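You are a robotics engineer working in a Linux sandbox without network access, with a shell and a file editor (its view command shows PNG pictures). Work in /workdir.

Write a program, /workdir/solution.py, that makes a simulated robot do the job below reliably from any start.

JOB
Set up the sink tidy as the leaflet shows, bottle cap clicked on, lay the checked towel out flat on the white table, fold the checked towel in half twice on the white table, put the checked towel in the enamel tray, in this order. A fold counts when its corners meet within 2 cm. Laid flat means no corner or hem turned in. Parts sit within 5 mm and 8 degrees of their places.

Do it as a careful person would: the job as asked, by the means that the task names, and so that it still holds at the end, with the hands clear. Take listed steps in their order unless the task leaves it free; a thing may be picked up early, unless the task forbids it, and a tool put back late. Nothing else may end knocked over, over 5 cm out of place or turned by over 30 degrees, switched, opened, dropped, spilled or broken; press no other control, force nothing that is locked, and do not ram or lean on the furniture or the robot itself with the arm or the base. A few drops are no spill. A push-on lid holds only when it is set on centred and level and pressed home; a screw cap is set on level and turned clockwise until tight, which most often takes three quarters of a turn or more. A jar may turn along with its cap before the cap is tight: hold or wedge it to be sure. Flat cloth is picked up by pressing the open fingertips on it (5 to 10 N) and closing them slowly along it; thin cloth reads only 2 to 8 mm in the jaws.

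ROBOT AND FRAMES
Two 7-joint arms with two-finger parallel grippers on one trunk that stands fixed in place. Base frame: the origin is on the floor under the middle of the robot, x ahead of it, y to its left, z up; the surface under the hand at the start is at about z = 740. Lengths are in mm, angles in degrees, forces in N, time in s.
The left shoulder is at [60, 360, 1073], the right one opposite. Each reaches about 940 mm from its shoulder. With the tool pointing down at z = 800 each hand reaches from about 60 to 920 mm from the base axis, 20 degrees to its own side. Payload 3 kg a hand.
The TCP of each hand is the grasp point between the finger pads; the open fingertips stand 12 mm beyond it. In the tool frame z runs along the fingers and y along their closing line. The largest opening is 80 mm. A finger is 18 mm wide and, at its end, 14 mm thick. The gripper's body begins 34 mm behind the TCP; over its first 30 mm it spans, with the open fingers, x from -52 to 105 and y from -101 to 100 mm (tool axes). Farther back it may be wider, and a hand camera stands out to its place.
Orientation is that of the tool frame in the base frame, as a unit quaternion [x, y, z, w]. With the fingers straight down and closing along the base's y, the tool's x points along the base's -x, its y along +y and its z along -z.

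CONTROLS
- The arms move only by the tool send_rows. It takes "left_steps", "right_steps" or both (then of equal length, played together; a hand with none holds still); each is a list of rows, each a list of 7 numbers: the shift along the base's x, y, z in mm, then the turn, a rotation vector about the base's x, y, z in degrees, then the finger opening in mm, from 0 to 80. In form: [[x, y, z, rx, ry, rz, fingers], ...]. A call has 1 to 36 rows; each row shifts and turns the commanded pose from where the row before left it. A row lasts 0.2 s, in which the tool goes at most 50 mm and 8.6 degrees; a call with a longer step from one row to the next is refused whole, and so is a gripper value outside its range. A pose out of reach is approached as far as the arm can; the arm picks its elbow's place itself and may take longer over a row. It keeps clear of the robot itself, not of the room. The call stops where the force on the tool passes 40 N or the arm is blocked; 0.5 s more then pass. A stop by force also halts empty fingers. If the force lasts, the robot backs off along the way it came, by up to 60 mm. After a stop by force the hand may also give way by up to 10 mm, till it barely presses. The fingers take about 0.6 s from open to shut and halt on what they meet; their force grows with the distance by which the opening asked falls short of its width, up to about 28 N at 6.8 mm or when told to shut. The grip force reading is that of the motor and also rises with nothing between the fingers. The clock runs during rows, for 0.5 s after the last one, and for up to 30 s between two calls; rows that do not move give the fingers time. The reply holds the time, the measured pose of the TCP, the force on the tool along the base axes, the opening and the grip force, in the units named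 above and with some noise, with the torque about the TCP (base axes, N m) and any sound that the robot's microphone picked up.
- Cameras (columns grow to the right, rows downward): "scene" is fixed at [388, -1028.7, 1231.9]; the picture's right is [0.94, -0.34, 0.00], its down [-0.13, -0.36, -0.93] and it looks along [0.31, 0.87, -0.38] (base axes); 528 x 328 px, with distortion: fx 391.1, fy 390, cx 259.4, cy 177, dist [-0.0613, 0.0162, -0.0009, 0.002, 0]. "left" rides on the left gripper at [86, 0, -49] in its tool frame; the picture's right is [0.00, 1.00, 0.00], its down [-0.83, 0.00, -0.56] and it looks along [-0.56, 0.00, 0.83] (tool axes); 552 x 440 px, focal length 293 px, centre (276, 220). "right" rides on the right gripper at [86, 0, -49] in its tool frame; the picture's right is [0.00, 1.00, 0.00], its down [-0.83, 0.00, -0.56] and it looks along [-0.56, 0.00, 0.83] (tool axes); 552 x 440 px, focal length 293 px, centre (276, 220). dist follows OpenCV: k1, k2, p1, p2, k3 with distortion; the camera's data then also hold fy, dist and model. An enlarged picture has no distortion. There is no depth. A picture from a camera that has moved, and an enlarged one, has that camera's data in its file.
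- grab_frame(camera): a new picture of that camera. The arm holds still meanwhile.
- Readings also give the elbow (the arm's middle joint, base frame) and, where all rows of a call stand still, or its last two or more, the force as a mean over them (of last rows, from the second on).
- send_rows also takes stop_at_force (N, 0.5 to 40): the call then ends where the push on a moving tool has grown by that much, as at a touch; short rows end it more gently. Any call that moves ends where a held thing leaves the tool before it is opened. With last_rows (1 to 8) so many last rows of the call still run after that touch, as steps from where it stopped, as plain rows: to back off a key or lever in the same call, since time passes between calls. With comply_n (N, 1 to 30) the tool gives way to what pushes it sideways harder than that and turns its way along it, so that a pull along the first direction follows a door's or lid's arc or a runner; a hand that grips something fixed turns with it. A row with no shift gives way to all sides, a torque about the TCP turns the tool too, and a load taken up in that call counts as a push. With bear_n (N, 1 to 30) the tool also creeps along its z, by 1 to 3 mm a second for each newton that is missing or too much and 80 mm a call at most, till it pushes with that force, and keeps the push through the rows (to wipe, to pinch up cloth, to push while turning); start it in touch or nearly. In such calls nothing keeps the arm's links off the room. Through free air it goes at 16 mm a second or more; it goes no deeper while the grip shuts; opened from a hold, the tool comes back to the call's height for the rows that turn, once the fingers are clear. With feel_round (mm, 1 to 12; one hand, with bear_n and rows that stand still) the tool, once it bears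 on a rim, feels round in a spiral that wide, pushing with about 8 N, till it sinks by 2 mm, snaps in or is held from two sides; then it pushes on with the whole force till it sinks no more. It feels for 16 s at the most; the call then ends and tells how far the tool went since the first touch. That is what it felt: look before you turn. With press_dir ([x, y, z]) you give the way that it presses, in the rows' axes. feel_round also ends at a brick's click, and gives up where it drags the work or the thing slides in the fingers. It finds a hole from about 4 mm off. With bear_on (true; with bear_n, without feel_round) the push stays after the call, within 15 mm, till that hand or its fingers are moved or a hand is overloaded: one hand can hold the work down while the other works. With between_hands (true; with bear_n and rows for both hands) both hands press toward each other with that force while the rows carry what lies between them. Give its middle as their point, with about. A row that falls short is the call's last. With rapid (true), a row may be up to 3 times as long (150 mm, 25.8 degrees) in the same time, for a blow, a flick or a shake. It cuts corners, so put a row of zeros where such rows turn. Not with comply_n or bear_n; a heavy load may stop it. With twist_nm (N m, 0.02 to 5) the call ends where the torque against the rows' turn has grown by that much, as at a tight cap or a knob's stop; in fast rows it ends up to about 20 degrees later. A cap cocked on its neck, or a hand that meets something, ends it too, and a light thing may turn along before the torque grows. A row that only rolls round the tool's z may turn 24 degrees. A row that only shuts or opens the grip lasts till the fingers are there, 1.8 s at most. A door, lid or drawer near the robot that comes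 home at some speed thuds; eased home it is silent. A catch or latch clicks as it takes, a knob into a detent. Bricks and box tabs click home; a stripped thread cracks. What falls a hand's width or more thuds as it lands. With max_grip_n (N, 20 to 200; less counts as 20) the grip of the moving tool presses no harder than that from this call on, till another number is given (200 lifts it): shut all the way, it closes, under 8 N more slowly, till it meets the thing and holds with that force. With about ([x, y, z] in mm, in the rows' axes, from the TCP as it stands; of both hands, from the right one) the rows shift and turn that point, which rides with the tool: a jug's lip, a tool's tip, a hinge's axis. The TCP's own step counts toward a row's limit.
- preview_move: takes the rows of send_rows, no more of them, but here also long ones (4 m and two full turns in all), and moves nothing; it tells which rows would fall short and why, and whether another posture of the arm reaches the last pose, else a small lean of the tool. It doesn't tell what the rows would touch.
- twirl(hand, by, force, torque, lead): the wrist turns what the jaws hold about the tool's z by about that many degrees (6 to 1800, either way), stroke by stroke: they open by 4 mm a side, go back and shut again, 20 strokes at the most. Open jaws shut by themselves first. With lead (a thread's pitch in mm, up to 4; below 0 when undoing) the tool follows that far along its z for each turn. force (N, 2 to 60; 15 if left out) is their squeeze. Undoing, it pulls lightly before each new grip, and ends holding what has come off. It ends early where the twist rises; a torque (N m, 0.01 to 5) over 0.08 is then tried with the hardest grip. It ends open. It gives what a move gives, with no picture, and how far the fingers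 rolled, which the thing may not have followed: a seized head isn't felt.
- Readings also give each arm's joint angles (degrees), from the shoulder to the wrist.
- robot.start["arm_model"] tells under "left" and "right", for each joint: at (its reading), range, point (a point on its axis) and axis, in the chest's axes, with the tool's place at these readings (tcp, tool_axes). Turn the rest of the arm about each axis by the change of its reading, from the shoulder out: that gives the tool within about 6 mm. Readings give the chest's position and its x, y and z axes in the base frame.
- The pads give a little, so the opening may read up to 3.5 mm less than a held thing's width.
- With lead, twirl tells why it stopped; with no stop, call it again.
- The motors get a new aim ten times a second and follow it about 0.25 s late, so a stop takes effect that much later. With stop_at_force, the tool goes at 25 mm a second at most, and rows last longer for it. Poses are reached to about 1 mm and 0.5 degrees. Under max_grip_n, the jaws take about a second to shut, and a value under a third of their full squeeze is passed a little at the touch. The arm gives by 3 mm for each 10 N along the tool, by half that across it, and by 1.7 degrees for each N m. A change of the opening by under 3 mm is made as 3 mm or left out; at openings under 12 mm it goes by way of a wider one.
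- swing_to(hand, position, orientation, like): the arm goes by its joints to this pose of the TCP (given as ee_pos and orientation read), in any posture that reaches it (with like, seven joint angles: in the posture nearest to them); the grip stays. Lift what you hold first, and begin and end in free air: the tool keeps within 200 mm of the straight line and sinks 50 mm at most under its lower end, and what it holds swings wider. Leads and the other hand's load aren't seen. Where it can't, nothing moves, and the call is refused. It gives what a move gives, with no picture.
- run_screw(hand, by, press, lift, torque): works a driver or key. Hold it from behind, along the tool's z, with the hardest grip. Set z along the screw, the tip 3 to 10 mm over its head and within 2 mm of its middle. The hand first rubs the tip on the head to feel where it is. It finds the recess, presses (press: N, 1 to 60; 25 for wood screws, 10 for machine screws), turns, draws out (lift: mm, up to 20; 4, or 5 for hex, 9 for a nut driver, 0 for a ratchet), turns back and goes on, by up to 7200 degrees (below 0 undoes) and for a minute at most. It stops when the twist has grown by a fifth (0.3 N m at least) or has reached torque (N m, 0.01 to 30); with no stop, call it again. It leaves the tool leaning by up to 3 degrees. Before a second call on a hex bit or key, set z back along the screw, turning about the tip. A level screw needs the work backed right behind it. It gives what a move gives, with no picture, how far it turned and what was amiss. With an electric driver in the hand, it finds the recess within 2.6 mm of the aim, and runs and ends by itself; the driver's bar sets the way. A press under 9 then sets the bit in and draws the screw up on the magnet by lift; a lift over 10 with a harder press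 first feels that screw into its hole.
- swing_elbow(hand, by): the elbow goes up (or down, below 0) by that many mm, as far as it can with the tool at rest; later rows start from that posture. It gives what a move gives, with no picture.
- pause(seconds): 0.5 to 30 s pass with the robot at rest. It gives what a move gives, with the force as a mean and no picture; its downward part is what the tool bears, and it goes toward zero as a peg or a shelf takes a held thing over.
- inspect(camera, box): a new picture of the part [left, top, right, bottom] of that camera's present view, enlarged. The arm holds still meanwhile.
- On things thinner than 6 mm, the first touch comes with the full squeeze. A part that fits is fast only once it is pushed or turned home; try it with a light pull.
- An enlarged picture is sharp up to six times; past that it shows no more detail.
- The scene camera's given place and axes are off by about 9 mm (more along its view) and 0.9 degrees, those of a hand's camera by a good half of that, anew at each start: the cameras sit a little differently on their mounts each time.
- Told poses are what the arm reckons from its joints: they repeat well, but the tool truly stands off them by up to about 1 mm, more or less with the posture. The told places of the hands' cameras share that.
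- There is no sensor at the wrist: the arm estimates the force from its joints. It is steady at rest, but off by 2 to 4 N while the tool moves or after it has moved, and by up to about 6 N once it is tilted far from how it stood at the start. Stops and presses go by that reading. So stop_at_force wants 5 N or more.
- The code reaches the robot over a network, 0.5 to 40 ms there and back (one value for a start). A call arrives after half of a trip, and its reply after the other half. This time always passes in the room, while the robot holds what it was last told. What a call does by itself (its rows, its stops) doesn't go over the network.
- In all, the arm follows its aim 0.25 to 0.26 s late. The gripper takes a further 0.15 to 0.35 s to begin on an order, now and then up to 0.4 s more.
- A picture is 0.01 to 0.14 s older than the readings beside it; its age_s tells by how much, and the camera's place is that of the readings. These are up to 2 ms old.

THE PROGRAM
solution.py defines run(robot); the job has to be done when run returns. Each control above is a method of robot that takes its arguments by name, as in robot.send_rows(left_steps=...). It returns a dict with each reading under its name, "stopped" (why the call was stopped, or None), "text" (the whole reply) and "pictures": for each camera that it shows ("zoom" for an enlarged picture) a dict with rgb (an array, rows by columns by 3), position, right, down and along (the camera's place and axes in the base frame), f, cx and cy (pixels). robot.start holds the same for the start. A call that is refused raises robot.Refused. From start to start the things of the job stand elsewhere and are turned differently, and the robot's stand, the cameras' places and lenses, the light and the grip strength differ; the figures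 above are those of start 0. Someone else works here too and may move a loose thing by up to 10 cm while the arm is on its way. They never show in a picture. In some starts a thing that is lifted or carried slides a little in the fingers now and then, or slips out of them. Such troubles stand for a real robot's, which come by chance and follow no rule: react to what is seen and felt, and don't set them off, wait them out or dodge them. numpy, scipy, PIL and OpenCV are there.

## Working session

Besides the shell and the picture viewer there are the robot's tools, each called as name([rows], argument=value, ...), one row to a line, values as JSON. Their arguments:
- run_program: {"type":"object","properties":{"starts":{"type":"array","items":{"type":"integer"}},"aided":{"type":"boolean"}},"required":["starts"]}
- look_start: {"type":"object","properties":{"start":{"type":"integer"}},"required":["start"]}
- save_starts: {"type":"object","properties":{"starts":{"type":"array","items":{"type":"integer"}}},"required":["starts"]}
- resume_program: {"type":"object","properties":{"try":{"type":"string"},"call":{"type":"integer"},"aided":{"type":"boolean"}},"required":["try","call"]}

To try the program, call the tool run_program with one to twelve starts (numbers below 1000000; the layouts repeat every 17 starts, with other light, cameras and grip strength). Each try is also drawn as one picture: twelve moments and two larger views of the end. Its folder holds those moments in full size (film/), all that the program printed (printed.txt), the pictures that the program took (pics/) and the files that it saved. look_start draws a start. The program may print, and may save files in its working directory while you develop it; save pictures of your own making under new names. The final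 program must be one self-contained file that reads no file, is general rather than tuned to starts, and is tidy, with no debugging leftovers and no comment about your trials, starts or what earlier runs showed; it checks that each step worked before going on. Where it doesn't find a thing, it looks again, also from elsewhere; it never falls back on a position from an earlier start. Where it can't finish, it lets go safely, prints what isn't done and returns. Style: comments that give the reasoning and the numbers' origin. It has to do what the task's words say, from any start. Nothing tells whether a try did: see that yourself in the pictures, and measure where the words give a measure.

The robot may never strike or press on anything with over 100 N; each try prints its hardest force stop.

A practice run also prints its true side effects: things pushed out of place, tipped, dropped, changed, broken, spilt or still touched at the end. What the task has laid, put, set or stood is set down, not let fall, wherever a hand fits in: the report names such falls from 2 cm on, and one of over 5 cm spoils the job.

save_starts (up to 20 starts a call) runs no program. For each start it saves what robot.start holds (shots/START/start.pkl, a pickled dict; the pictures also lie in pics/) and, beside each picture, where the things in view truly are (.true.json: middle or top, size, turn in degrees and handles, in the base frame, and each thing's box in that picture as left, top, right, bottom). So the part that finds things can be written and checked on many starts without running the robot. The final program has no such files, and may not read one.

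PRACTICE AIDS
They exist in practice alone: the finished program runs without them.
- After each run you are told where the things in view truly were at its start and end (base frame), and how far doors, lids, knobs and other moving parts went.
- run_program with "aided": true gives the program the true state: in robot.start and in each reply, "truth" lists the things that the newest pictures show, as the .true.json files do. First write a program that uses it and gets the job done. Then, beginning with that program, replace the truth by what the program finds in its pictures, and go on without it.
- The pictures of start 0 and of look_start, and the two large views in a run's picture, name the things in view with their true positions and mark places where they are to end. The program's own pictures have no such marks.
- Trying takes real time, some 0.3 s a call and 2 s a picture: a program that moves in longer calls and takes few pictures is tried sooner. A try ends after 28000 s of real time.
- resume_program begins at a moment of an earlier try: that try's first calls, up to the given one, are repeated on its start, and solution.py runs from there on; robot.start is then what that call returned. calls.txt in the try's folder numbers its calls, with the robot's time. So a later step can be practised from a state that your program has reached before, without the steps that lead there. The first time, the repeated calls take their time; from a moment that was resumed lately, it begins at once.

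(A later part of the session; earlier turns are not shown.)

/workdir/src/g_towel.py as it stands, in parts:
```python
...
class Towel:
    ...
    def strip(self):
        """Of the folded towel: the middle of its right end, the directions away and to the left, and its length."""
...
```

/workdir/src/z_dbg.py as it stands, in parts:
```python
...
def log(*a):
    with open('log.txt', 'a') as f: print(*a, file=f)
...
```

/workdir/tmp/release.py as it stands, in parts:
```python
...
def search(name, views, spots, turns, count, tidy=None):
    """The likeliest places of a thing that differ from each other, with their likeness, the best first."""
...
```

View /workdir/tmp/a.png

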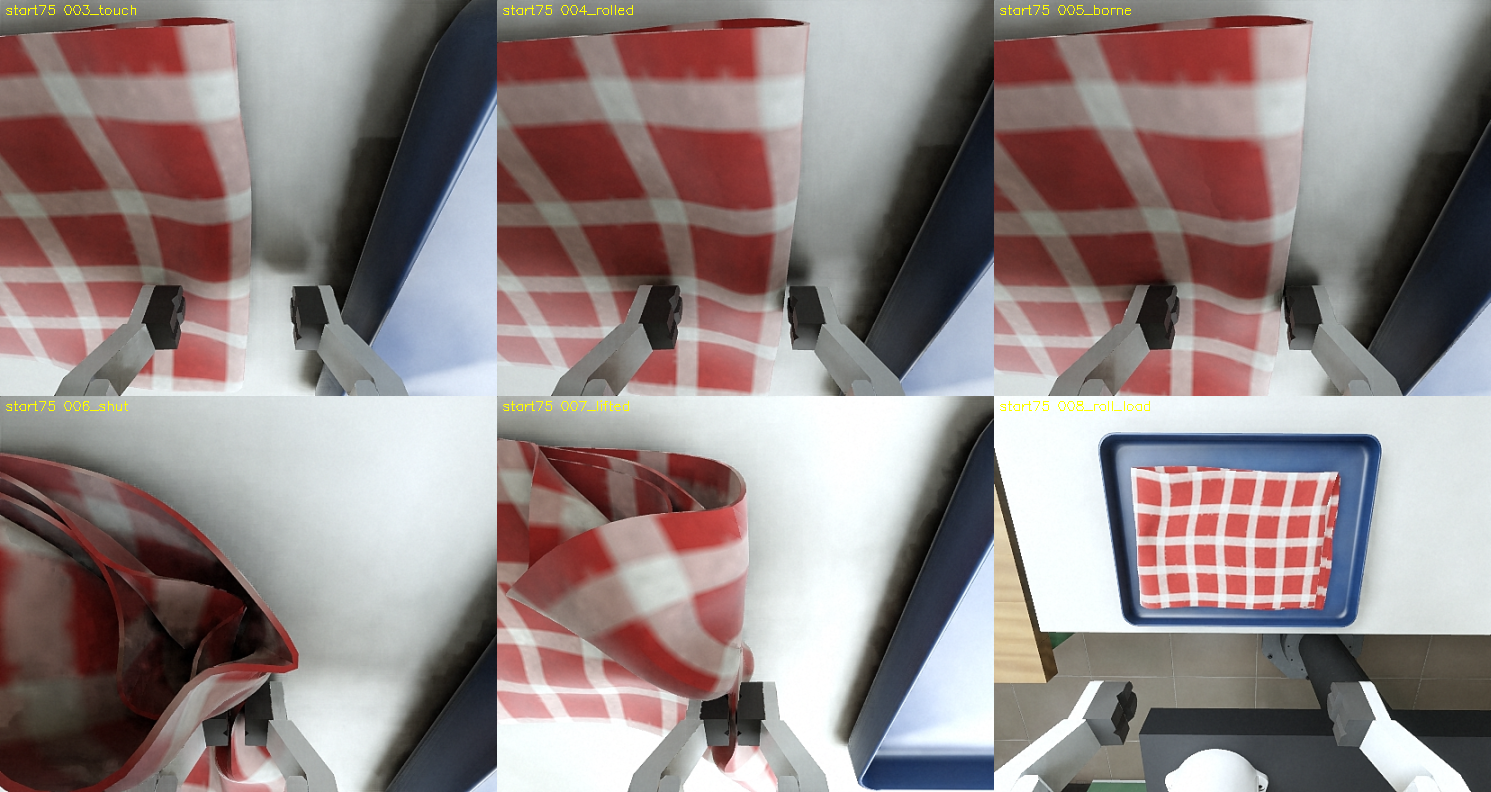

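```bash
cd /workdir; cat > dev/s2.py <<'EOF'
import glob,re,ast,numpy as np,sys
rows=[]
for d in sorted(glob.glob('runs/0[4-9]*_start*')):
    if d[5:8] < (sys.argv[1] if len(sys.argv)>1 else '049'): continue
    try: L=open(d+'/log.txt').read().split('\n')
    except: continue
    def cor(l):
        m=re.search(r'(\[\[.*?\]\])',l); return np.array(ast.literal_eval(m.group(1))) if m else None
    idx=[i for i,l in enumerate(L) if l.startswith('   rel') and 'opened' in l]
    if not idx: continue
    i=idx[0]
    si=[k for k,l in enumerate(L[:i]) if 'strip' in l and 'towel' not in l][-1]
    f1=[cor(l) for l in L[:si] if 'towel' in l and cor(l) is not None][-1]
    bear=[l.strip()[8:] for l in L[si:i] if 'bear' in l][:1]
    a=[cor(l) for l in L[i:] if re.search('towel (fold_second|fold2|folded)',l)]
    if not a: continue
    a=a[0]; r=(a-a[1]); w=re.search(r'\[[^\]]*\]',L[i]).group(0)
    rows.append((ast.literal_eval(w)[0],f"{d[5:]:12} {w:18} {L[i].split(']')[1].split('opened')[0]:22} F1 {int((f1[2]-f1[3])[1]):3} c0 {r[0,1]:3} c3 {r[3,1]:4} c2 {r[2,1]:4} d {r[2,1]-r[3,1]:4} z {r[2,2]:3} x {r[[0,2,3],0].tolist()} {bear}"))
for _,l in sorted(rows): print(l)
EOF
python3 dev/s2.py
```

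```text
055_start69  [3.1, 3.1, 3.1]     slack 2 aside 2       F1   4 c0  -3 c3   -8 c2   -1 d    7 z   6 x [3, -1, 2] ['[[4.7], [7.3], [9.1]] [749.1]']
053_start42  [3.2, 3.2, 3.2]     slack 2 aside 2       F1   6 c0  -5 c3  -10 c2   -6 d    4 z   7 x [1, -1, 0] ['[[10.1]] [751.3]']
053_start50  [3.4, 3.4, 3.6]     slack 3 aside 3       F1   8 c0  -7 c3   -8 c2   -5 d    3 z  10 x [2, -2, 1] ['[[10.9]] [751.3]']
055_start67  [3.4, 3.4, 3.4]     slack 6 aside 0       F1   6 c0  -6 c3  -11 c2    4 d   15 z  13 x [2, -3, -1] ['[[12.1]] [751.3]']
053_start46  [4.5, 3.8, 3.8]     slack 6 aside -0      F1   5 c0  -4 c3  -15 c2   -2 d   13 z   7 x [2, 5, 6] ['[[14.5]] [751.3]']
053_start44  [5.2, 4.8, 5.2]     slack 15 aside 1      F1   7 c0  -5 c3   -4 c2    1 d    5 z   7 x [3, 1, 0] ['[[7.3], [7.0], [9.5]] [749.1]']
055_start74  [5.8, 5.5, 5.5]     slack 3 aside 3       F1   5 c0  -6 c3  -11 c2   -5 d    6 z   5 x [-1, -4, -2] ['[[5.5], [8.3]] [750.2]']
055_start66  [6.6, 3.1, 3.5]     slack 7 aside 1       F1   5 c0  -4 c3  -12 c2    4 d   16 z   5 x [2, 1, 0] ['[[8.9]] [751.3]']
053_start43  [6.9, 6.3, 6.3]     slack 20 aside 1      F1   7 c0  -5 c3  -19 c2  -11 d    8 z   8 x [3, 2, 3] ['[[3.5], [5.9], [8.7]] [749.1]']
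053_start52  [7.0, 3.2, 3.2]     slack 6 aside 0       F1   4 c0  -4 c3  -15 c2   -3 d   12 z  11 x [2, 0, 1] ['[[9.0]] [751.3]']
055_start76  [7.1, 6.5, 6.5]     slack 2 aside -2      F1   6 c0  -6 c3    3 c2   12 d    9 z   9 x [0, 1, 3] ['[[13.8]] [751.3]']
055_start71  [10.7, 4.1, 4.1]    slack 5 aside 1       F1   7 c0  -7 c3   -5 c2    6 d   11 z  13 x [2, 4, 1] ['[[18.2]] [751.3]']
055_start70  [13.0, 7.3, 7.3]    slack 5 aside 1       F1   7 c0  -5 c3   -2 c2    0 d    2 z   5 x [4, 6, 4] ['[[1.5], [4.2], [6.8], [9.3]] [748.0]']
055_start72  [13.2, 3.2, 3.2]    slack 3 aside -1      F1   5 c0  -5 c3   -6 c2   -6 d    0 z   4 x [3, 4, 3] ['[[18.1]] [751.3]']
055_start73  [13.3, 3.1, 3.1]    slack 5 aside 0       F1   7 c0  -5 c3   -7 c2   -7 d    0 z  10 x [1, 4, -2] ['[[6.4], [6.8], [9.4]] [749.1]']
055_start75  [13.7, 3.1, 3.1]    slack 5 aside 5       F1   4 c0  -3 c3   -2 c2    1 d    3 z   6 x [3, 5, 1] ['[[4.0], [7.7]] [750.2]']
053_start51  [14.0, 14.0, 14.0]  slack 10 aside 3      F1   7 c0  -5 c3  -15 c2  -11 d    4 z   3 x [2, -1, -4] ['[[9.1]] [751.3]']
055_start68  [14.0, 3.2, 3.6]    slack 4 aside 2       F1   9 c0  -6 c3   -1 c2   -3 d   -2 z   5 x [3, 7, 1] ['[[7.1], [10.2]] [750.2]']
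053_start41  [15.0, 7.7, 7.3]    slack 5 aside 3       F1   6 c0  -5 c3  -33 c2  -12 d   21 z   5 x [4, 4, 7] ['[[4.6], [7.5], [10.2]] [749.1]']
053_start45  [15.4, 15.4, 15.4]  slack 9 aside 3       F1   5 c0  -4 c3  -13 c2   -5 d    8 z   8 x [2, -8, -4] ['[[1.6], [5.9], [8.7]] [749.1]']
```

```bash
cd /workdir && wc -l src/*.py && cat src/g_towel.py
```

```text
    66 src/a_head.py
   169 src/b_rig.py
   143 src/c1_shapes.py
   164 src/c2_view.py
   216 src/c3_find.py
    58 src/c4_cloth.py
    72 src/d_plan.py
   185 src/e_room.py
   284 src/f_tidy.py
   459 src/g_towel.py
    22 src/h_run.py
    55 src/z_dbg.py
  1893 total
# ---- The towel ----

SIDES = (('left', 1), ('right', -1))
TOWEL_DEPTH, TOWEL_WIDTH = 354, 515  # as it lies flat


class Slip(GiveUp):
    """The cloth was not caught, or left the fingers."""


def pair(middle, z, half, turn, step):
    """A leg that puts the hands on either side of a point, with their cameras outward."""
    out = half * heading(turn)
    return {'left': leaned('left', pose(middle + out, z, turn - 180)),
            'right': leaned('right', pose(middle - out, z, turn)), 'step': step}


def stacked(layers):
    """The height of the TCP at which the fingertips first touch so many layers of the cloth."""
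    return TABLE + 12.6 + 1.1 * layers


class Towel:
    """The work on the towel. It is spread with its long sides along the table's front edge, about a line y."""

    def __init__(self, room):
        self.room, self.rig = room, room.rig
        self.near = room.front + 30  # x of its near hem when it lies flat
        self.hem = max(room.front + 45, 380)  # after the first fold; nearer than 380 the arms meet
        self.line = self.clear_line()
        self.cloth = None
        self.packet = None  # folded twice: the middle of its open end, and the directions away and to the left
        self.tray_home = room.things['tray'].copy()

    def clear_line(self):
        """The rightmost line at which the hands, at the towel's right end, stay clear of the tidy and the leaflet."""
        for line in range(80, 400, 10):
            poses = [leaned('right', pose((x, line - 245), 765, 90)) for x in self.near + np.linspace(30, 335, 13)]
            poses += [pose((self.hem + 84, line - 255), 762, 90, -15), pose((self.hem + 84, line - 215), 770, 0)]
            if clearance(poses, hand_points(60), self.room.others('tray')).min() > 20:
                break
        return line

    def overview(self, middle, size=(TOWEL_DEPTH, TOWEL_WIDTH), layers=1):
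        """Looks at the towel from above, and again at a wider field if a part of it was out of the picture."""
        self.rig.grip.update(left=80.0, right=80.0)
        low, high = middle - np.divide(size, 2), middle + np.divide(size, 2)
        for _ in range(3):
            goal = overlook('left', grid(*zip(low, high), [TABLE]), -180)
            self.room.travel({'right': self.room.park['right'], 'left': goal})
            self.cloth = Cloth(self.room.look('left'), 2 * layers)
            report(self)  #D
            if not self.cloth.area:
                low, high = low - 60, high + 60
            elif self.cloth.whole:
                break
            else:
                low, high = self.cloth.outline.min(axis=0) - 35, self.cloth.outline.max(axis=0) + 35
        if not self.cloth.area:
            raise GiveUp('the towel is not to be seen')
        return self.cloth

    def hover(self, spots, opening, **waiting):
        """Brings hands over their spots; a hand without one is parked, or waits where it is told."""
        self.rig.grip.update({hand: float(opening) for hand in spots})
        goals = {hand: leaned(hand, at_height(at, 880)) for hand, at in spots.items()}
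        self.room.travel({**self.room.park, **waiting, **goals})
        if any(np.abs(self.rig.aim[h] - g).max() > 12 for h, g in goals.items()): log('   HOVER missed')  #D

    def bear(self, spots, force, layers=1):
        """Lowers the fingertips onto the cloth and presses. The arm gives 1 mm for each 3.3 N and stands within 1 mm
        of where it is told, so the force reading, which is no better, only decides on the last 2 mm."""
        rig = self.rig
        above = lambda z, step: {**{hand: at_height(at, z) for hand, at in spots.items()}, 'step': step}
        rig.move(above(815, 45), above(785, 15), above(stacked(layers) + 12, 8))
        zero = {hand: rig.force(hand)[2] for hand in spots}
        first = stacked(layers) - force / 3.3 + 0.6
        if rig.move(above(stacked(layers) + 2, 5), above(first, 2)):
            rig.move(above(first + 1, 2))
        felt = [[round(float(rig.force(h)[2] - zero[h]), 1) for h in spots]]  #D
        for _ in range(3):
            weak = [hand for hand in spots if rig.force(hand)[2] - zero[hand] < 0.75 * force]
            if weak:
                rig.shift(weak, (0, 0, -1.1))
                felt.append([round(float(rig.force(h)[2] - zero[h]), 1) for h in spots])  #D
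        log('   bear', force, felt, [round(float(rig.aim[h][2]), 1) for h in spots])  #D

    def rise(self, hands, first=(0, 0, 0)):
        """Leaves the cloth, slowly at first so that it does not come along."""
        rig = self.rig
        rig.move(rig.shifted(hands, first, 8), rig.shifted(hands, np.add(first, (0, 0, 30)), 15),
                 rig.shifted(hands, np.add(first, (0, 0, 130))))

    def holds(self, hands):
        return all(0.9 < self.rig.width(hand) < 24 for hand in hands)  # thin cloth reads 2 mm at least

    def carry(self, *legs):
        """Goes to the end of the way even after a stop, for cloth that is let go halfway may slide off the table.
        Tells whether the hands still hold it."""
        hands = [hand for hand in HANDS if hand in legs[0]]
        for _ in range(4):
            if not self.rig.move(*legs):
                break
            nearest = np.argmin([np.linalg.norm((leg[hands[0]] - self.rig.aim[hands[0]])[:3]) for leg in legs])
            legs = legs[nearest + 1:] or legs[-1:]
        return self.holds(hands)

    def pinch(self, spots, opening, force):
        """Both hands pinch up an edge. One that comes up empty tries again a little farther in."""
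        rig = self.rig
        self.hover(spots, opening)
        for attempt in range(3):
            self.bear(spots, force + 2 * attempt)
            rig.jaws(list(spots), 0, max_grip_n=20)
            rig.shift(list(spots), (0, 0, 20), 10, max_grip_n=200)
            log('   held', [rig.width(h) for h in HANDS])  #D
            spots = {hand: at + np.r_[5 * unit(self.cloth.middle - at[:2]), 0, 0, 0, 0]
                     for hand, at in spots.items() if not self.holds([hand])}
            if not spots:
                return
            rig.jaws(list(spots), opening)
        raise Slip('the towel could not be pinched up')

    def drag(self, strokes, force=4.5):
        """Shut fingertips press on the cloth and slide it; strokes gives each hand's start, way and best yaw."""
        starts, ends = {}, {}
        for hand, (start, way, yaw) in strokes.items():
            def merit(turn):
                poses = np.array([leaned(hand, pose(xy, stacked(0), yaw + turn)) for xy in (start, start + way)])
                clear = clearance(poses, hand_points(0), self.room.things).min()
                return min(clear, 15) - abs(turn) / 30 - 99 * sum(not in_reach(hand, at) for at in poses)

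            yaw += max(range(-90, 91, 15), key=merit)
            poses = [leaned(hand, pose(xy, stacked(0), yaw)) for xy in (start, start + way)]
            lean = max(poses, key=lambda at: np.abs(at[4:]).sum())  # a lean that changed would change the push
            starts[hand], ends[hand] = (np.r_[at[:4], lean[4:]] for at in poses)
        self.hover(starts, 0)
        self.bear(starts, force)
        self.rig.move({**{hand: at_height(ends[hand], self.rig.aim[hand][2]) for hand in starts}, 'step': 12})
        self.rise(list(starts))

    def corner_spots(self, back=26):
        """Pinches on the short sides, so far back from the far corners, that close along those sides."""
        spots = {}
        for hand, side in SIDES:
            corner = self.cloth.corner(1, side)
            along = self.cloth.side_from(corner, -self.cloth.ahead)
            yaw = wrap(bearing(along) + side * 90, -side * 90)
            spots[hand] = pose(self.cloth.spot_along(corner + back * along, -heading(yaw), 40), stacked(0), yaw)
        return spots

    def draw_near(self):
        """Pulls the towel along its pleats until upright fingers reach its far corners, clear of the things."""
        cloth, spots = self.cloth, self.corner_spots()

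        def fits(way):
            moved = {hand: at - np.r_[way * cloth.ahead, 0, 0, 0, 0] for hand, at in spots.items()}
            return (all(in_reach(hand, at + np.r_[6, np.zeros(5)]) for hand, at in moved.items())
                    and clearance(list(moved.values()), hand_points(40), self.room.things).min() > 12)

        way = next((way for way in range(0, 200, 10) if fits(way)), 200)
        if not way:
            return
        way += 10
        hem = (cloth.corner(-1, 1) + cloth.corner(-1, -1)) / 2
        spot = hem + max(60, self.near + way - hem[0]) * cloth.ahead
        at = lambda xy, z, step: {'right': leaned('right', pose(xy, z, cloth.turn)), 'step': step}
        self.hover({'right': at(spot, 760, 0)['right']}, 70)
        self.rig.move(at(spot, 810, 45), at(spot, 761, 13))
        self.rig.jaws(['right'], 0, max_grip_n=20)
        self.rig.move(at(spot - way * cloth.ahead, 766, 15))
        self.rig.jaws(['right'], 60, max_grip_n=200)
        self.rise(['right'])
        self.overview(cloth.middle - way * cloth.ahead, cloth.size + 50)

    def draw_out(self):
        """Pulls the far left corner sideways out of the pleats, so that a pinch there takes one layer only."""
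        cloth = self.cloth
        corner = cloth.corner(1, 1)
        if np.linalg.norm(corner - cloth.corner(1, -1)) < 280:
            way = 95 * heading(max(cloth.turn, 0) + 98)
            self.drag({'left': (corner - 12 * cloth.ahead - 6 * cloth.left, way, cloth.turn - 90)}, 5)
            self.overview(cloth.middle + way / 2, cloth.size + [50, 140])

    def spread(self):
        """Lifts the towel by its far corners, pulls it taut, and draws it up over the table's front edge."""
        rig = self.rig
        spots = self.corner_spots()
        self.pinch(spots, 40, 7)
        half = max(170, np.linalg.norm(spots['left'][:2] - spots['right'][:2]) / 2 - 10)
        both = lambda x, z, step: pair(np.array([x, self.line]), z, half, 90, step)
        rig.move(rig.shifted(HANDS, (-20, 0, 50), 20), both(560, 1120, 30))
        half = max(210, half - 10)
        rig.move(both(560, 1120, 12), stop_at_force=10)
        pulls = []
        while half < 244 and not (pulls and pulls[-1] > min(pulls) + 2.2):
            half = min(half + 6, 244)
            rig.move(both(560, 1120, 6))
            pulls.append((rig.force('right')[1] - rig.force('left')[1]) / 2)
        log('   stretch', half, np.round(pulls, 1).tolist())  #D
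        half -= 3
        edge, end = self.room.front - 10, self.near + TOWEL_DEPTH - 21
        # The far hem hangs from the fingers; they come down backward, so that it trails and is not turned under.
        # Should a corner slip, the towel is laid down all the same, and the look at it calls for another round.
        self.carry(both(edge, 1110, 25), both(edge, 1030, 20), both(end - 100, 835, 22), both(end + 5, 808, 15),
                   both(end - 20, 769, 8))
        rig.jaws(HANDS, 70, max_grip_n=20)
        self.rise(HANDS)
        self.overview(np.array([self.near + 190, self.line]), (390, 540))

    def smooth(self):
        """Slides the towel toward the robot until its near hem hangs over the edge, and back. What is turned under
        clings to the table and rolls out behind."""
        cloth = self.cloth
        way = min(cloth.corner(-1, side)[0] for _, side in SIDES) - self.room.front + 55
        self.drag({hand: (cloth.spot_along(cloth.corner(-1, side) + 85 * cloth.ahead, side * cloth.left, 20, 16),
                          -way * cloth.ahead + 5 * side * cloth.left, -side * 90) for hand, side in SIDES})
        cloth = self.overview(cloth.middle - [way - 30, 0], (330, 540))
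        far = self.near + TOWEL_DEPTH
        self.drag({hand: (cloth.corner(1, side) - 13 * cloth.ahead - 14 * side * cloth.left,
                          np.array([far - cloth.corner(1, side)[0], 8 * side]), 0) for hand, side in SIDES})
        self.overview(np.array([self.near + TOWEL_DEPTH / 2, cloth.middle[1]]))

    def lies_flat(self):
        """A corner or hem that stays turned in shortens a side by 30 mm or more; a wrinkle hides whole checks."""
        cloth = self.cloth
        corners = np.array([cloth.corner(*signs) for signs in ((-1, -1), (1, -1), (1, 1), (-1, 1))])
        sides = np.linalg.norm(corners - np.roll(corners, -1, axis=0), axis=1)
        log('   flat?', sides.round().tolist(), cloth.checks, cloth.area)  #D
        return (np.abs(sides + 4 - [TOWEL_DEPTH, TOWEL_WIDTH] * 2).max() < 9 and cloth.checks >= 88
                and cloth.area > 0.95 * TOWEL_DEPTH * TOWEL_WIDTH)

    def lay_flat(self):
        for _ in range(5):
            try:
                self.draw_near()
                self.draw_out()
                self.spread()
            except Slip:
                self.start_anew()
                continue
            for _ in range(2 if self.cloth.area > 0.7 * TOWEL_DEPTH * TOWEL_WIDTH else 0):
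                self.smooth()
                if self.lies_flat():
                    return
        raise GiveUp('the towel does not lie flat')

    def start_anew(self, layers=1):
        self.room.withdraw()
        self.overview(self.cloth.middle, self.cloth.size + 120, layers)

    def fold_first(self):
        """Lifted by the middles of its short sides, the towel hangs in two equal halves. It is wiped over the table's
        front edge, which presses them together, and laid down with the fold on the far side."""
        cloth, rig = self.cloth, self.rig
        ends = {hand: (cloth.corner(1, side) + cloth.corner(-1, side)) / 2 for hand, side in SIDES}
        across = unit(ends['left'] - ends['right'])
        ends = {hand: cloth.spot_along(ends[hand], side * across, 50) for hand, side in SIDES}
        middle, turn = (ends['left'] + ends['right']) / 2, bearing(across)
        half = np.linalg.norm(ends['left'] - middle)
        self.pinch({hand: pair(middle, stacked(0), half, turn, 0)[hand] for hand in HANDS}, 50, 9)
        both = lambda x, z, step: pair(np.array([x, self.line]), z, half, 90, step)
        front = self.room.front
        if not self.carry(pair(middle, 830, half, turn, 15), pair(middle, 950, half, turn, 20)):
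            raise Slip('the towel left the fingers')
        self.carry(both(front - 20, 950, 20))
        self.carry(both(front - 20, 880, 15), both(front + 85, 850, 15), both(self.hem + 115, 790, 15),
                   both(self.hem + 155, 768, 8), both(self.hem + 155, 763, 4))
        rig.jaws(HANDS, 24)
        self.rise(HANDS, (18, 0, 4))
        self.overview(np.array([self.hem + 88, self.line]), (200, 530), 2)

    def is_folded(self, times):
        """Gathered ends stand up and widen the outline by 10 to 20 mm; corners that miss each other add to that."""
        over = self.cloth.size - [TOWEL_DEPTH / 2, TOWEL_WIDTH / times]
        log('   size', times, over.round())  #D
        return -22 < over.min() and over.max() < 32

    def strip(self):
        """Of the folded towel: the middle of its right end, the directions away and to the left, and its length."""
        cloth = self.cloth
        hems = [cloth.corner(-1, side) for side in (-1, 1)]
        left = unit(hems[1] - hems[0])
        ahead = np.array([left[1], -left[0]])
        ends = [hem + 84 * ahead for hem in hems]
        ends = [end + cloth.edge(end, side * left) * side * left for end, side in zip(ends, (-1, 1))]
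        return ends[0], ahead, left, (ends[1] - ends[0]) @ left

    def fold_second(self):
        """The left hand carries the strip's left end over to the right one. The inner finger pins both layers while
        the outer one gathers them. How much that takes in varies, so the strip is first drawn taut: what its right
        end then lags behind the hand is slack that the pinch has missed."""
        rig, room = self.rig, self.room
        start, ahead, left, length = self.strip()
        log('   strip', start, round(bearing(ahead), 1), length)  #D
        flap, draw, lane = 50, 36, -8

        def at(s, z, step, aside=lane):
            return {'left': leaned('left', pose(start + s * left + aside * ahead, z, bearing(ahead))), 'step': step}

        def right_end():
            cloth = Cloth(room.look('right'), 4)
            end = [cloth.edge(start + 15 * left + a * ahead, -left) for a in (-50, -25, 0, 25, 50)]
            hem = [cloth.edge(start + s * left - 88 * ahead, -ahead) for s in (55, 65, 75)]
            return np.array([np.mean(end), np.mean(hem)])

        spot = {'left': at(length - flap / 2 + 4, stacked(0), 0)['left'] - np.r_[np.zeros(5), 2]}
        watch = viewpoint('right', np.r_[start + 30 * left, TABLE], 330, bearing(left), (0, 12, -12), room.things)
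        self.hover(spot, flap + 8, right=watch)
        before = right_end()
        self.bear(spot, 10)
        rig.jaws_one_sided('left', 0, -left, 6)
        w = [rig.width('left')]; T(self, 'shut')  #D
        # A thick pinch is a loose roll, which opens to its full length. A thinner one is crimped, and stays shorter.
        crimp = 4 if rig.width('left') < 11 else -3
        first = length - flap + draw
        if not self.carry(at(length - flap + 4, 766, 7), at(first, 766, 8)):
            raise Slip('the end of the towel could not be pinched up')
        moved, aside = before - right_end()
        w.append(rig.width('left'))  #D
        room.travel({'right': room.park['right']})
        last = moved + flap - (draw - moved) + 1 - crimp
        # The fold rolls along under a hand that is this high; lower, it drags the strip, higher, it leaves slack.
        top = 140
        way = [(first - 4, 0.3 * top, 15), (first - 0.2 * top, 0.7 * top, 20), (first - 0.6 * top, top, 24),
               (last + 150, top, 24), (last + 20, 32, 20), (last, 16, 10)]
        self.carry(*[at(s, 752 + up, step, lane + (aside - 4) * (first - s) / (first - last)) for s, up, step in way])
        w.append(rig.width('left'))  #D
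        T(self, 'placed')  #D
        rig.jaws_one_sided('left', 30, left, 10)
        rig.shift(['left'], (0, 0, 130), 30)
        T(self, 'opened'); rel(self, f"{w} slack {draw - moved:.0f} aside {aside:.0f} opened"); print('w', w[-1], end=' ')  #D
        start = start + moved * left + aside * ahead
        self.stroke(start, ahead, left)
        self.overview(start + 128 * left, (230, 320), 4)
        self.packet = start, ahead, left

    def stroke(self, start, ahead, left):
        """The gathered end may be left lying backward. While the left hand pins the fold, the right one brushes it
        over with fingers just above the cloth, and then wipes toward the corners."""
        rig = self.rig

        def over(s, aside, z, step):  # tipped outward, the hands can come within 138 mm of each other
            return {'right': pose(start + s * left + aside * ahead, z, bearing(left), -15 * np.clip(s / 100, 0, 1)),
                    'step': step}

        pin = {'left': pose(start + 232 * left, stacked(0), bearing(left) - 180, -15)}
        self.hover({**pin, 'right': over(20, 0, 0, 0)['right']}, 70)
        self.bear(pin, 10, 4)
        for first, last, z in ((0, 0, 760), (20, 35, 760), (-20, -35, 760), (5, -35, 757.5)):
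            rig.move(over(100, first, 795, 30), over(100, first, 766, 15), over(100, first, z, 5),
                     over(0, last, z, 10), over(-8, last, 800, 15))
        self.rise(HANDS)

    def slide_tray(self, *places):
        """The left hand takes the tray by the middle of its leading long rim and draws it through the places, that
        rim a little raised so that it cannot catch in the gap between the tables."""
        rig, room = self.rig, self.room

        def grip(place, z, step):
            return {'left': leaned('left', pose(place[:2] + 116 * heading(place[3] + side), z, place[3] + turn)),
                    'step': step}

        def seen():
            if room.confirm('tray', [room.look('left')]):
                return True
            room.find('tray', room.things['tray'][:2])
            return False

        for _ in range(4):
            tray = room.things['tray']
            tray[3] = wrap(tray[3], places[-1][3], 180)
            side = 0 if (places[-1] - tray)[:2] @ heading(tray[3]) > 0 else 180
            halfway = (tray + places[-1]) / 2
            turn = wrap(halfway[3] + 90, middle_yaw('left', halfway), 180) - halfway[3]
            self.hover({'left': grip(tray, 767, 0)['left']}, 24)
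            if not seen():
                continue
            tray = room.things['tray']
            if not rig.move(grip(tray, 800, 45), grip(tray, 767, 17)):
                rig.jaws(['left'], 0, max_grip_n=200)
                log('   rim', rig.width('left'))  #D
                way = [grip(place, 772, 22) for place in places]
                if self.holds(['left']) and not rig.move(grip(tray, 772, 5), *way):
                    rig.move(grip(places[-1], 767, 5))
                    room.things['tray'] = places[-1].copy()
                rig.jaws(['left'], 24)
            rig.shift(['left'], (0, 0, 130))
            seen()
            tray_truth(self)  #D
            miss = room.things['tray'] - places[-1]
            if np.linalg.norm(miss[:2]) < 10 and abs(wrap(miss[3], 0, 180)) < 5:
                return
            places = places[-1:]
        raise GiveUp('the tray cannot be slid')

    def make_room(self):
        """The tray is slid aside if it stands where the flat towel is to lie."""
        tray = self.room.things['tray']
        right = to_base(tray, grid([-116, 116], [-158, 158], [0]))[:, 1].min()
        if right < self.line + 290:
            self.slide_tray(tray + np.r_[0, self.line + 295 - right, 0, 0, 0, 0])

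    def load(self):
        """Lifted high, the layers would fan apart. So the tray is brought alongside, and the towel is taken by its
        last fold and drawn in low over the rim."""
        rig = self.rig
        start, ahead, left = self.packet
        length = 250 + self.cloth.edge(start + 250 * left, left)
        turn = wrap(bearing(ahead), self.tray_home[3], 180)
        self.slide_tray(*[np.r_[start + (length + gap + 158) * left, TABLE, turn, 0, 0] for gap in (90, 55)])
        tray = self.room.things['tray']
        at = lambda xy, z, step: {'left': leaned('left', pose(xy, z, bearing(ahead))), 'step': step}
        # The less is gathered, the less the layers shift; more is taken only if the fold does not stay in the jaws.
        for inner, opening in ((16, 30), (22, 34), (30, 42)):
            hold = start + (length - inner) * left
            spot = {'left': at(hold + opening / 2 * left, stacked(0), 0)['left'] - np.r_[np.zeros(5), 2]}
            self.hover(spot, opening)
            self.bear(spot, 8, 2)
            rig.jaws_one_sided('left', 0, -left, 6)
            log('   tube', inner, rig.width('left'))  #D
            if not rig.move(at(hold + 5 * left, 790, 10)) and self.holds(['left']):
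                break
            self.room.withdraw()
            self.overview(start + 128 * left, (230, 320), 4)
            length = 250 + self.cloth.edge(start + 250 * left, left)
        else:
            raise GiveUp('the folded towel cannot be picked up')
        end = tray[:2] + (length / 2 - inner + 20) * left
        self.carry(at(hold + 25 * left, 806, 10), at(end - 60 * left, 806, 16), at(end, 776, 10))
        log('   dragged', rig.width('left'))  #D
        rig.jaws(['left'], 30)
        self.rise(['left'], (*(12 * left), 4))
        self.overview(tray[:2], (270, 360), 5)

    def fold_twice(self):
        """Each round goes on from what the last look has shown."""
        for _ in range(6):
            try:
                if self.is_folded(1):
                    self.fold_second()
                elif self.lies_flat():
                    self.fold_first()
                else:
                    self.lay_flat()
            except Slip:
                self.start_anew()
            if self.packet and self.is_folded(2):
                return
        raise GiveUp('the folds did not come out')

    def put_in_tray(self):
        self.load()
        self.slide_tray(self.tray_home)
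        tray = self.room.things['tray']
        outline = self.overview(tray[:2], (330, 400), 5).outline
        log('   in tray', np.abs(to_own(tray, np.c_[outline, np.zeros(len(outline))])).max(axis=0)[:2].round())  #D
        if distance_to('tray', tray, np.c_[outline, np.full(len(outline), TABLE + 10)]).max() > 8:
            raise GiveUp('the towel is not all in the tray')
```

```bash
cd /workdir && cat src/c4_cloth.py src/h_run.py
```

```text
# ---- Seeing the towel ----

class Cloth:
    """The towel as it lies at about that height over the table, as a map with one cell for each mm. It tells the
    outline, the size along and across its sides, how many checks show, and whether all of it was in the picture."""
    ORIGIN, SHAPE = np.array([150, -450]), (900, 1250)

    def __init__(self, view, height=2):
        plan = np.indices(self.SHAPE) + self.ORIGIN[:, None, None]
        pixels = view.project(np.dstack([*plan, np.full(self.SHAPE, TABLE + height)]))
        self.seen = sample(view.free, pixels) > 0.99
        redness = sample(view.colour('red'), pixels) * self.seen
        # Glare pales the red, so the checks are told from the stripes by the deepest red around them.
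        red = (redness > np.maximum(0.05, 0.5 * cv2.dilate(redness, np.ones((41, 41), np.uint8)).clip(0, 0.4)))
        red = cv2.morphologyEx(red.astype(np.uint8), cv2.MORPH_OPEN, np.ones((3, 3), np.uint8))
        # The pale stripes between the red checks are 12 mm wide.
        whole = cv2.morphologyEx(red | (redness > 0.12), cv2.MORPH_CLOSE, np.ones((19, 19), np.uint8))
        outlines = cv2.findContours(whole, cv2.RETR_EXTERNAL, cv2.CHAIN_APPROX_NONE)[0]
        self.mask = np.zeros(self.SHAPE, np.uint8)
        self.area = 0
        if outlines:
            outline = max(outlines, key=cv2.contourArea)
            cv2.fillPoly(self.mask, [outline], 1)
            self.area = int(self.mask.sum())
            self.outline = (outline[:, 0, ::-1] + self.ORIGIN).astype(float)
            self.middle = np.array(ndimage.center_of_mass(self.mask)) + self.ORIGIN
            areas = cv2.connectedComponentsWithStats(red & self.mask)[2][:, cv2.CC_STAT_AREA]
            self.checks = np.count_nonzero((areas > 640) & (areas < 1050))  # a whole one is 29 mm square
            self.whole = self.seen[cv2.dilate(self.mask, np.ones((7, 7), np.uint8)) > 0].all()
            self.turn = wrap(-cv2.minAreaRect(outline)[2], 0, 90)
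            self.ahead, self.left = heading(self.turn), heading(self.turn + 90)
            self.size = np.ptp(self.outline @ np.c_[self.ahead, self.left], axis=0)

    def corner(self, ahead, left):
        """The corner on the far (1) or near (-1), and the left (1) or right (-1) side."""
        return self.outline[np.argmax(self.outline @ (ahead * self.ahead + left * self.left))]

    def side_from(self, corner, roughly):
        """The direction of the side that runs from a corner roughly that way."""
        away = self.outline - corner
        ring = away[np.abs(np.linalg.norm(away, axis=1) - 65) < 2]
        return unit(ring[np.argmax(ring @ roughly)]) if len(ring) else roughly

    def covers(self, points):
        cells = np.clip(np.round(points - self.ORIGIN).astype(int), 0, np.subtract(self.SHAPE, 1))
        return self.mask[cells[..., 0], cells[..., 1]] > 0

    def edge(self, near, outward):
        """How far the cloth reaches beyond a point near its edge (below 0: it ends before the point)."""
        steps = np.arange(-70, 70)
        on = self.covers(near + np.outer(steps, outward))
        return steps[on][-1] if on.any() else steps[0]

    def spot_along(self, near, outward, opening, inset=10):
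        """Where fingers that close along the edge stand with both tips on the cloth."""
        along = np.array([-outward[1], outward[0]])
        reach = min(self.edge(near + side * (opening / 2 + 2) * along, outward) for side in (-1, 0, 1))
        return near + (reach - inset) * outward


# ---- The job ----

def run(robot):
    room = Room(robot)
    to_do = ['setting up the sink tidy', 'laying the towel flat', 'folding it twice', 'putting it in the tray']
    try:
        room.survey()
        Assembly(room).build()
        say(room.rig, 'built'); print([seated(room.rig, n)[1:] for n in SEATS])  #D
        to_do.pop(0)
        towel = Towel(room)
        towel.make_room()
        towel.overview(room.towel, (420, 330))
        for step in (towel.lay_flat, towel.fold_twice, towel.put_in_tray):
            step()
            to_do.pop(0)
    except (GiveUp, robot.Refused) as trouble:
        print(f'Not done: {", ".join(to_do)}; {trouble}.')
        log('GAVE UP', trouble)  #D
    room.withdraw()
```

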